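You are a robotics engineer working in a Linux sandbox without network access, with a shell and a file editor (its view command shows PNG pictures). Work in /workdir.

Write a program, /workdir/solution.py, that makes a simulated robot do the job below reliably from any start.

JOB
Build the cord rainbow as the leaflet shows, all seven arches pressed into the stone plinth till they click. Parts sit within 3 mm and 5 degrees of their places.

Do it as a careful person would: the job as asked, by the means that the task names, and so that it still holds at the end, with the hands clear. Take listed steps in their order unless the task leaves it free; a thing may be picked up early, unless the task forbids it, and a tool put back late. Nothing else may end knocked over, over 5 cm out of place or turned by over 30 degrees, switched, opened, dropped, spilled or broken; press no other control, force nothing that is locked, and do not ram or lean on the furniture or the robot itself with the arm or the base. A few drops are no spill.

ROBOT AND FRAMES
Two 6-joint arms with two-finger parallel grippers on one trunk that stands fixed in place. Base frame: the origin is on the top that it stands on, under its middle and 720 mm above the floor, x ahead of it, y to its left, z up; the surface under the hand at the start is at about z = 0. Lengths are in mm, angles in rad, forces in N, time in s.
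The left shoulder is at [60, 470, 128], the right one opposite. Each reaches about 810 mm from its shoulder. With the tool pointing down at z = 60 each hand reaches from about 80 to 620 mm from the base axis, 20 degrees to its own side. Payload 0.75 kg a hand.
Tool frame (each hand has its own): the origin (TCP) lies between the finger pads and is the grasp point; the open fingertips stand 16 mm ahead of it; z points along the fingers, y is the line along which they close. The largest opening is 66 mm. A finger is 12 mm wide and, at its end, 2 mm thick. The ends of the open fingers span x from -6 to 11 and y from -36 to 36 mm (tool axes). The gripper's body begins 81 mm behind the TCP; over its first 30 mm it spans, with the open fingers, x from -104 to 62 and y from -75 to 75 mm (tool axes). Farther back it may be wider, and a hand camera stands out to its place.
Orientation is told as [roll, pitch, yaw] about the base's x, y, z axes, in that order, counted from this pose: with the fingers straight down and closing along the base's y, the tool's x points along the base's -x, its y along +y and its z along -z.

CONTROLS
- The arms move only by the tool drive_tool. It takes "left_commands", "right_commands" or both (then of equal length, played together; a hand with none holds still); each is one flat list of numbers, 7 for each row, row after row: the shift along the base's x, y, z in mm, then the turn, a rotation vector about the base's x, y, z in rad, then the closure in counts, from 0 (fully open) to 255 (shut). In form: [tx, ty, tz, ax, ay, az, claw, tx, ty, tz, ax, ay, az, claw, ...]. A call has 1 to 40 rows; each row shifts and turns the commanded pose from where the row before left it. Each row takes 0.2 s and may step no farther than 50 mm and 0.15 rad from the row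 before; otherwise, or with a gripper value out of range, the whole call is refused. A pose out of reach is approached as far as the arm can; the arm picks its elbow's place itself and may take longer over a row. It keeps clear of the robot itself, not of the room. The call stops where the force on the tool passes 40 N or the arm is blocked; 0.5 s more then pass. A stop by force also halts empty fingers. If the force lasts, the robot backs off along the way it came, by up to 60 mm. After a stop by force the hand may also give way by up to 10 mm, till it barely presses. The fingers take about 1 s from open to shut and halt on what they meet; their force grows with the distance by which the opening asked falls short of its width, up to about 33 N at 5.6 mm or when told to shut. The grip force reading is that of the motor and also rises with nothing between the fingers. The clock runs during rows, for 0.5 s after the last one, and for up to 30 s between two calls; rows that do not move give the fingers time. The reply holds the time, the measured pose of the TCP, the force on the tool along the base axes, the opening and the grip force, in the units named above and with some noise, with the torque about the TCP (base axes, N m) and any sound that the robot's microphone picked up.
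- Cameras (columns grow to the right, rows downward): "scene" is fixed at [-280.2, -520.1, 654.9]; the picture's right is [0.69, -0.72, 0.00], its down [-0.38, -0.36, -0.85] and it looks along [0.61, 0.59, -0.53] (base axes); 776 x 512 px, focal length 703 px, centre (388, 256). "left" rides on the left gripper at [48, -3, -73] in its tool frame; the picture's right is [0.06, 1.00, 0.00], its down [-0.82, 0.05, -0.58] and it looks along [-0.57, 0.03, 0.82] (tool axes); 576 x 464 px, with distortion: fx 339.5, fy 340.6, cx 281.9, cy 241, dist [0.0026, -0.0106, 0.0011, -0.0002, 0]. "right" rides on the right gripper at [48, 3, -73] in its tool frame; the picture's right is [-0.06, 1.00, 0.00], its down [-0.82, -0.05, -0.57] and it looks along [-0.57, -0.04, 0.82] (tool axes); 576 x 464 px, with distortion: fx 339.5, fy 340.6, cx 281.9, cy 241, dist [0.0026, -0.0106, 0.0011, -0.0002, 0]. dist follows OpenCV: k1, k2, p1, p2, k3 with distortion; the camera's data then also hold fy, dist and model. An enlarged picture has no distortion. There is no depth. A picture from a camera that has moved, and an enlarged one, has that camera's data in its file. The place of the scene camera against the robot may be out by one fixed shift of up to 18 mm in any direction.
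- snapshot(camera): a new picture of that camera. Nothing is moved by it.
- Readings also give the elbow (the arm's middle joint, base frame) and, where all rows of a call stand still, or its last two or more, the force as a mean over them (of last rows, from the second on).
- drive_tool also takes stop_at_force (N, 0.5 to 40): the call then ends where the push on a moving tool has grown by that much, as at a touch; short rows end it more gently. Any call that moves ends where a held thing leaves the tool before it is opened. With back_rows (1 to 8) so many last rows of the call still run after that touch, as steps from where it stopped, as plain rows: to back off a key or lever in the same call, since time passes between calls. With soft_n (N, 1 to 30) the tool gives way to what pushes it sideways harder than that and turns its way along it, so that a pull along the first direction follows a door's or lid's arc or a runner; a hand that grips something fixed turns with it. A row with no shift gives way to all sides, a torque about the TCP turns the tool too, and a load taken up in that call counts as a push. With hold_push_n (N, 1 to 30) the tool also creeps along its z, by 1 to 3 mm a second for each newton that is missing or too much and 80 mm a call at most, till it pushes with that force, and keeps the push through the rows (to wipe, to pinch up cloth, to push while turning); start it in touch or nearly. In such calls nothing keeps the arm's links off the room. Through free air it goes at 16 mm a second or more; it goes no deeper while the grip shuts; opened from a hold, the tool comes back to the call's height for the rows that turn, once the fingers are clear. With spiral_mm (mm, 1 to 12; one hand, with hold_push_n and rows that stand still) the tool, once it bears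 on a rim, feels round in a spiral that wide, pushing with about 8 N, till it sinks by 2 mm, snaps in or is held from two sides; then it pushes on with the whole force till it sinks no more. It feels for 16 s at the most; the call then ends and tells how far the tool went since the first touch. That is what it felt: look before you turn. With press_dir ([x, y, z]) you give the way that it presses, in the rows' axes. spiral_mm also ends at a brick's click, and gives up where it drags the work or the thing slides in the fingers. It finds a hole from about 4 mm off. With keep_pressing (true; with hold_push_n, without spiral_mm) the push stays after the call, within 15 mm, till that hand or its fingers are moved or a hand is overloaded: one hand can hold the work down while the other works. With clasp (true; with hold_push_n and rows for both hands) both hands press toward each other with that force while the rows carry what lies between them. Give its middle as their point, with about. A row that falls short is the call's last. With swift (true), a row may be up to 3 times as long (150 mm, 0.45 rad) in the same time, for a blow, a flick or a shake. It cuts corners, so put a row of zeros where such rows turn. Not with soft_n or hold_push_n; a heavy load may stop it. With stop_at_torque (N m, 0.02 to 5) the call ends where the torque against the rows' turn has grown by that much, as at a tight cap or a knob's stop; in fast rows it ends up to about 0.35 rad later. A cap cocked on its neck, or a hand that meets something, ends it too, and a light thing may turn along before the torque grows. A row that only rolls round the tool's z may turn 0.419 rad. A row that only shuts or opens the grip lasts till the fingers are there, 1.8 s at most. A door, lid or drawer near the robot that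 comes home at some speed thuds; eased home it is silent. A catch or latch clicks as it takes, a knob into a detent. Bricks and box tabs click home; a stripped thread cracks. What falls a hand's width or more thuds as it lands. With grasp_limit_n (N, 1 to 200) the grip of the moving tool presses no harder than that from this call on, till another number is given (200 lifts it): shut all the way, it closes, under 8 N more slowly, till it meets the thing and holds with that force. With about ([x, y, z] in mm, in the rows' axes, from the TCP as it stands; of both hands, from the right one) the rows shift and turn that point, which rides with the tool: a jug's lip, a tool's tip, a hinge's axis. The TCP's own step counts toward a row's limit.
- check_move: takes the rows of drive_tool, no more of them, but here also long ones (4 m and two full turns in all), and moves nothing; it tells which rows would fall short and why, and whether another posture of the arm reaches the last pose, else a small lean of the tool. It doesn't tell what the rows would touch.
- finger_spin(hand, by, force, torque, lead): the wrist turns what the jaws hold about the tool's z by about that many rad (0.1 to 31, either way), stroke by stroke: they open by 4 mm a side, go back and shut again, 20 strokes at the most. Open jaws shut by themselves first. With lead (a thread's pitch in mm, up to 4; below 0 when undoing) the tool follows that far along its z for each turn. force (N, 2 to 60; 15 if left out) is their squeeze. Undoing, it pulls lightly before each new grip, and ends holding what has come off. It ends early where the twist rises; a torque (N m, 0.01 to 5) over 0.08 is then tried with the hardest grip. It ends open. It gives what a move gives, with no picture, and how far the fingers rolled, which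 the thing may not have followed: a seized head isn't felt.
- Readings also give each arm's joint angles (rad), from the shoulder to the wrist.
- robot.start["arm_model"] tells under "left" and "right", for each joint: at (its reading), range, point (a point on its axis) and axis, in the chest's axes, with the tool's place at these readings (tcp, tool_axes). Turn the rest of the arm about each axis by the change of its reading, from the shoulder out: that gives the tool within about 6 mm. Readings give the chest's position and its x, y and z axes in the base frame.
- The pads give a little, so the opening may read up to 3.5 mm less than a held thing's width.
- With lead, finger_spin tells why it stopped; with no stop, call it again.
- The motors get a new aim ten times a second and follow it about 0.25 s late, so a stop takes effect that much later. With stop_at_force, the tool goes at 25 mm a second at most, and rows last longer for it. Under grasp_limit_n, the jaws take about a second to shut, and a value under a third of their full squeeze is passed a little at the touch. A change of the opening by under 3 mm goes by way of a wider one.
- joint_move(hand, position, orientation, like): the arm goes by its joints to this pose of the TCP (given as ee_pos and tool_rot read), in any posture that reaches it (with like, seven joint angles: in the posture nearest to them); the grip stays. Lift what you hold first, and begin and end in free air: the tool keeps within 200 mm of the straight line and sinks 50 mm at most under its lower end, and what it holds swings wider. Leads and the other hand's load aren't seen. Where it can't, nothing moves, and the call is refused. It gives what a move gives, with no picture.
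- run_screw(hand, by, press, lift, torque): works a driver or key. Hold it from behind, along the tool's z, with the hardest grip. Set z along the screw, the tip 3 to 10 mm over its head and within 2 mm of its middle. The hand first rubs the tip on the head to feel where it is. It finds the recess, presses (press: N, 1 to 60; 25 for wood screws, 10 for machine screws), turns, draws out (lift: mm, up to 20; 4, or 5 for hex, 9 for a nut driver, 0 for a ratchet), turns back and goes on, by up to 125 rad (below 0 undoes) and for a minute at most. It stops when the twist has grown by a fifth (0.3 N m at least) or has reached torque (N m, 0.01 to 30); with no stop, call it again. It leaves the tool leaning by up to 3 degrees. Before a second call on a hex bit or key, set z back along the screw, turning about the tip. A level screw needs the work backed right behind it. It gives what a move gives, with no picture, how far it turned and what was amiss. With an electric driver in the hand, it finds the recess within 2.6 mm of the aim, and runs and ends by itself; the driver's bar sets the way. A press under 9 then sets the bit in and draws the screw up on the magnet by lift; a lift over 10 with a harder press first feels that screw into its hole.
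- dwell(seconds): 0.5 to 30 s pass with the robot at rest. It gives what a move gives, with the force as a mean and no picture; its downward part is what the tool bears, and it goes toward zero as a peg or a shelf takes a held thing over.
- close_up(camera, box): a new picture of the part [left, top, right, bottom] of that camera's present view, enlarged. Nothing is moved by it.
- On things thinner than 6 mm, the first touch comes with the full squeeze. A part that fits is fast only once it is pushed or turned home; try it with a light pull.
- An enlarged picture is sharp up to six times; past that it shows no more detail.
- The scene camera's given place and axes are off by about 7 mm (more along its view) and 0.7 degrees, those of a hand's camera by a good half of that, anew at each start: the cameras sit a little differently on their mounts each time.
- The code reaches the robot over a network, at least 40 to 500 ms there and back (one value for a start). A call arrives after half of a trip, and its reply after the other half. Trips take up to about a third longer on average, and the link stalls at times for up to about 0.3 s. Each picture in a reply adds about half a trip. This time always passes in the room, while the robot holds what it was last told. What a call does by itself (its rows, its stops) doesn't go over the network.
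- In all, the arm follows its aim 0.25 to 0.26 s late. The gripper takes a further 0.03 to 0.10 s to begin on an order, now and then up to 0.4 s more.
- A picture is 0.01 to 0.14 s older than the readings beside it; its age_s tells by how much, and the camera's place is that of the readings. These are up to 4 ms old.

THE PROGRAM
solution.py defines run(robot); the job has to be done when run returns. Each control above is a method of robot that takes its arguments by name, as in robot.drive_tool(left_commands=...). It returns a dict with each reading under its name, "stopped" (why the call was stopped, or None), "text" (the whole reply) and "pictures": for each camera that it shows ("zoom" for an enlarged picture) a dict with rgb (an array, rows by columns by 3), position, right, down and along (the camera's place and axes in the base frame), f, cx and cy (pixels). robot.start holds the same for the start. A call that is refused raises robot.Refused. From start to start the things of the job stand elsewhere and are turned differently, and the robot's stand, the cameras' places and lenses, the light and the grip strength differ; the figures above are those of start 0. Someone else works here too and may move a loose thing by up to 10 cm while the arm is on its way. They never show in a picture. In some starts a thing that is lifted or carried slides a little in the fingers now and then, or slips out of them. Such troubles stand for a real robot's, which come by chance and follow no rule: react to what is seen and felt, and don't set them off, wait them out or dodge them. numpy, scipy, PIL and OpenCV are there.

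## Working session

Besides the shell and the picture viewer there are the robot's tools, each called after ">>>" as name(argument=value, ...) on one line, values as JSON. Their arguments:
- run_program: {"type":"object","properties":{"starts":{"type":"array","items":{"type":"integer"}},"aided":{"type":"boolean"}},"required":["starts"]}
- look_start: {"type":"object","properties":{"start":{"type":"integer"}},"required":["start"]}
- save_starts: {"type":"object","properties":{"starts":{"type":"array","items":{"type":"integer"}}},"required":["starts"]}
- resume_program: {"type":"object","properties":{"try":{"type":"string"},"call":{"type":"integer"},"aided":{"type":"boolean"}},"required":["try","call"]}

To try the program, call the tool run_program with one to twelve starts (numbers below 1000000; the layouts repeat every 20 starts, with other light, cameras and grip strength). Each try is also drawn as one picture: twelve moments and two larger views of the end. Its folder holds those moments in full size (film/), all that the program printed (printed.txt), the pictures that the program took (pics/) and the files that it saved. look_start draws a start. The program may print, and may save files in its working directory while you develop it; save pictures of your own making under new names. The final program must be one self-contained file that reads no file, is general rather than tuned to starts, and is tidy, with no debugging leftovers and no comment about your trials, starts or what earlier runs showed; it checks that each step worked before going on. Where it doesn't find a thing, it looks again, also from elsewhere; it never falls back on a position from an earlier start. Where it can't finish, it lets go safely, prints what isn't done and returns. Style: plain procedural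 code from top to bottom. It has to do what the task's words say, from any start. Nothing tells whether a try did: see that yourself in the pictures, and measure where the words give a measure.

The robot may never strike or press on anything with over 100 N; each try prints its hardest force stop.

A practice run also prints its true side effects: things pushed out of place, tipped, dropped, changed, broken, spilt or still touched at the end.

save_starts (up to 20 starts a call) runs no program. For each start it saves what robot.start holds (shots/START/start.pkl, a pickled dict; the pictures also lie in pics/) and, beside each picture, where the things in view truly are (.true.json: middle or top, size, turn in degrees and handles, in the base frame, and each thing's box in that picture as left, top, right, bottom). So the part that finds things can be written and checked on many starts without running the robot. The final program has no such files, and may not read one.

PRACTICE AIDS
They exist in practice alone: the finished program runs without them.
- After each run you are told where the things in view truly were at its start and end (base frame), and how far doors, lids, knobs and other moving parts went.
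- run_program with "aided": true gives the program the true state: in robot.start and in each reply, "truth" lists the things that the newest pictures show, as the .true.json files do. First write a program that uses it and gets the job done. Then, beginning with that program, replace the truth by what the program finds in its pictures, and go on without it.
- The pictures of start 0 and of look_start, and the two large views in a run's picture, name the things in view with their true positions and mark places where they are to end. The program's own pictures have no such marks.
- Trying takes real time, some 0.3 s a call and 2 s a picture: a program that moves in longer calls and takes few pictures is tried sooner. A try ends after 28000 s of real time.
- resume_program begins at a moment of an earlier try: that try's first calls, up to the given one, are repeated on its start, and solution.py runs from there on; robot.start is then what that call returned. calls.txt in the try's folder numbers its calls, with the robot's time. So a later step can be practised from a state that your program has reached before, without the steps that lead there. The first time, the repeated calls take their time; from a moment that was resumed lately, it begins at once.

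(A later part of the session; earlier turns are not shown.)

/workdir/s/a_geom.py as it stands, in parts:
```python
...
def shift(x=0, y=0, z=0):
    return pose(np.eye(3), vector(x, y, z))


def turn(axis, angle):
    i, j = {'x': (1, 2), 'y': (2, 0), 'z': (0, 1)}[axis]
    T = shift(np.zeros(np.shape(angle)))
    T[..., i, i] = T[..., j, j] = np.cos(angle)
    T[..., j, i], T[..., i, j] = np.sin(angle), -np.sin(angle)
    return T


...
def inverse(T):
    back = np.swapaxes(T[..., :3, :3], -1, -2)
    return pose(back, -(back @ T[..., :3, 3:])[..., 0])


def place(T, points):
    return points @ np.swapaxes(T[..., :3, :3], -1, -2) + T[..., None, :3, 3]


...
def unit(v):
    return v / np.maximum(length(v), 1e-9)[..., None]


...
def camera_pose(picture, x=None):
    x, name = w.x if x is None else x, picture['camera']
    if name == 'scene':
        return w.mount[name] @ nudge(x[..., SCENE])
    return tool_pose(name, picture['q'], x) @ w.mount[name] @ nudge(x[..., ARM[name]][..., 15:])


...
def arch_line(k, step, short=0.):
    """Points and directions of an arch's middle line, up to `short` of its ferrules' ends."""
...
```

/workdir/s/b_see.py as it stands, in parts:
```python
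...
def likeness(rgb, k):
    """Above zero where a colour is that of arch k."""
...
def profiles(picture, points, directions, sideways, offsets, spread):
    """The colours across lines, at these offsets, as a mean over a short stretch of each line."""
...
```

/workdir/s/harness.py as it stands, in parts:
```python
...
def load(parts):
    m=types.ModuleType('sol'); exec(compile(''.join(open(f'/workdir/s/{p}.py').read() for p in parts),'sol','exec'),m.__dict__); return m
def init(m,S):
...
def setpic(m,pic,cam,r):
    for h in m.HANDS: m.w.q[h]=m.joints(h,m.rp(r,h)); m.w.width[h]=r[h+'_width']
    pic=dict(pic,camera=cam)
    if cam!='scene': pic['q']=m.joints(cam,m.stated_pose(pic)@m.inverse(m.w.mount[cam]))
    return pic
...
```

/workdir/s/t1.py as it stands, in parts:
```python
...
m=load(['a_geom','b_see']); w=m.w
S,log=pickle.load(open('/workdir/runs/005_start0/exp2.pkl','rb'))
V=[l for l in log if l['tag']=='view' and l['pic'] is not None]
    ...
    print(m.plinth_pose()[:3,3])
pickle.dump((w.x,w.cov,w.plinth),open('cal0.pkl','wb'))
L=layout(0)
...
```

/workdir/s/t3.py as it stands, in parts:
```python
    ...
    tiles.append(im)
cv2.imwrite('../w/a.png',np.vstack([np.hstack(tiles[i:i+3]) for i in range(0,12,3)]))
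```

```bash
cd /workdir/s; cat > t4.py <<'E'
from harness import *
import cv2
m=load(['a_geom','b_see']); w=m.w
S,log=pickle.load(open('/workdir/runs/005_start0/exp2.pkl','rb'))
V=[l for l in log if l['tag']=='view' and l['pic'] is not None]
init(m,S); w.x,w.cov,w.plinth=pickle.load(open('cal0.pkl','rb'))
A={0:(246.8,185.3,19.6),1:(332.2,-244.9,39.3),2:(261.3,143.5,19.7),3:(303.8,-209.6,39.3),4:(217.5,267.5,19.6),5:(276.1,-174.6,39.1),6:(232,227,19.4)}
rows=[]
for k,i in ((0,16),(2,16),(4,16),(6,16),(1,0),(3,0),(5,0),(5,16)):
    l=V[i]; pic=setpic(m,l['pic'],l['h'],l['r'])
    T=m.inverse(m.camera_pose(pic))@m.shift(A[k][0],A[k][1],22+m.HEIGHTS[k])@m.turn('z',np.radians(A[k][2]))
    P,D=m.arch_line(k,m.HEIGHTS[k]/25,10); P=m.place(T,P); D=D@T[:3,:3].T; u=m.unit(np.cross(P,D)); off=np.arange(-15,15,.2)
    c=m.profiles(pic,P,D,u,off,1.8); li=m.likeness(c,k); hsv=cv2.cvtColor(c,cv2.COLOR_RGB2HSV)
    print(k,'pixel %.2f'%(np.median(P[:,2])/pic['f']),'width',np.percentile((li>0).sum(1)*.2,[10,50,90]),'hsv',np.median(hsv[:,75],0),'sat',np.median(hsv[:,40:111:5,1],0))
    im=np.uint8(c[...,::-1]); rows.append(cv2.resize(np.vstack([im,np.uint8(np.repeat((li>0)[...,None],3,2)*255)]),(195,500),interpolation=cv2.INTER_NEAREST))
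cv2.imwrite('../w/a.png',np.hstack(rows))
E
python3 t4.py
```

```text
0 pixel 1.56 width [7.6 8.4 8.8] hsv [273.8    0.56  52.17] sat [0.25 0.22 0.21 0.35 0.45 0.52 0.55 0.56 0.56 0.55 0.53 0.39 0.23 0.18 0.21]
2 pixel 1.42 width [ 8.8  9.2 10.4] hsv [177.27   0.8   57.85] sat [0.17 0.2  0.33 0.52 0.66 0.72 0.77 0.8  0.78 0.76 0.72 0.59 0.32 0.18 0.2 ]
4 pixel 1.77 width [ 8.2  9.2 17. ] hsv [43.67  0.91 97.71] sat [0.2  0.33 0.49 0.63 0.72 0.82 0.88 0.91 0.9  0.87 0.81 0.7  0.58 0.46 0.32]
6 pixel 1.63 width [ 8.8  9.4 14.2] hsv [ 5.02  0.85 75.03] sat [0.15 0.24 0.41 0.62 0.74 0.81 0.84 0.85 0.85 0.85 0.82 0.73 0.55 0.35 0.21]
1 pixel 1.60 width [ 7.32 10.   11.4 ] hsv [216.76   0.75  56.67] sat [0.09 0.21 0.4  0.61 0.72 0.74 0.75 0.75 0.74 0.72 0.67 0.57 0.43 0.28 0.17]
3 pixel 1.46 width [ 7.64 10.6  20.8 ] hsv [104.94   0.53  53.58] sat [0.3  0.31 0.43 0.46 0.54 0.56 0.54 0.53 0.54 0.54 0.55 0.53 0.44 0.35 0.32]
5 pixel 1.31 width [ 9.6  10.4  11.68] hsv [23.25  0.87 93.87] sat [0.42 0.51 0.68 0.82 0.88 0.89 0.88 0.87 0.87 0.87 0.85 0.81 0.62 0.43 0.25]
5 pixel 0.49 width [ 0.  10.8 11.4] hsv [24.24  0.89 95.52] sat [0.08 0.38 0.8  0.86 0.87 0.88 0.88 0.89 0.89 0.89 0.89 0.86 0.65 0.23 0.06]
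```

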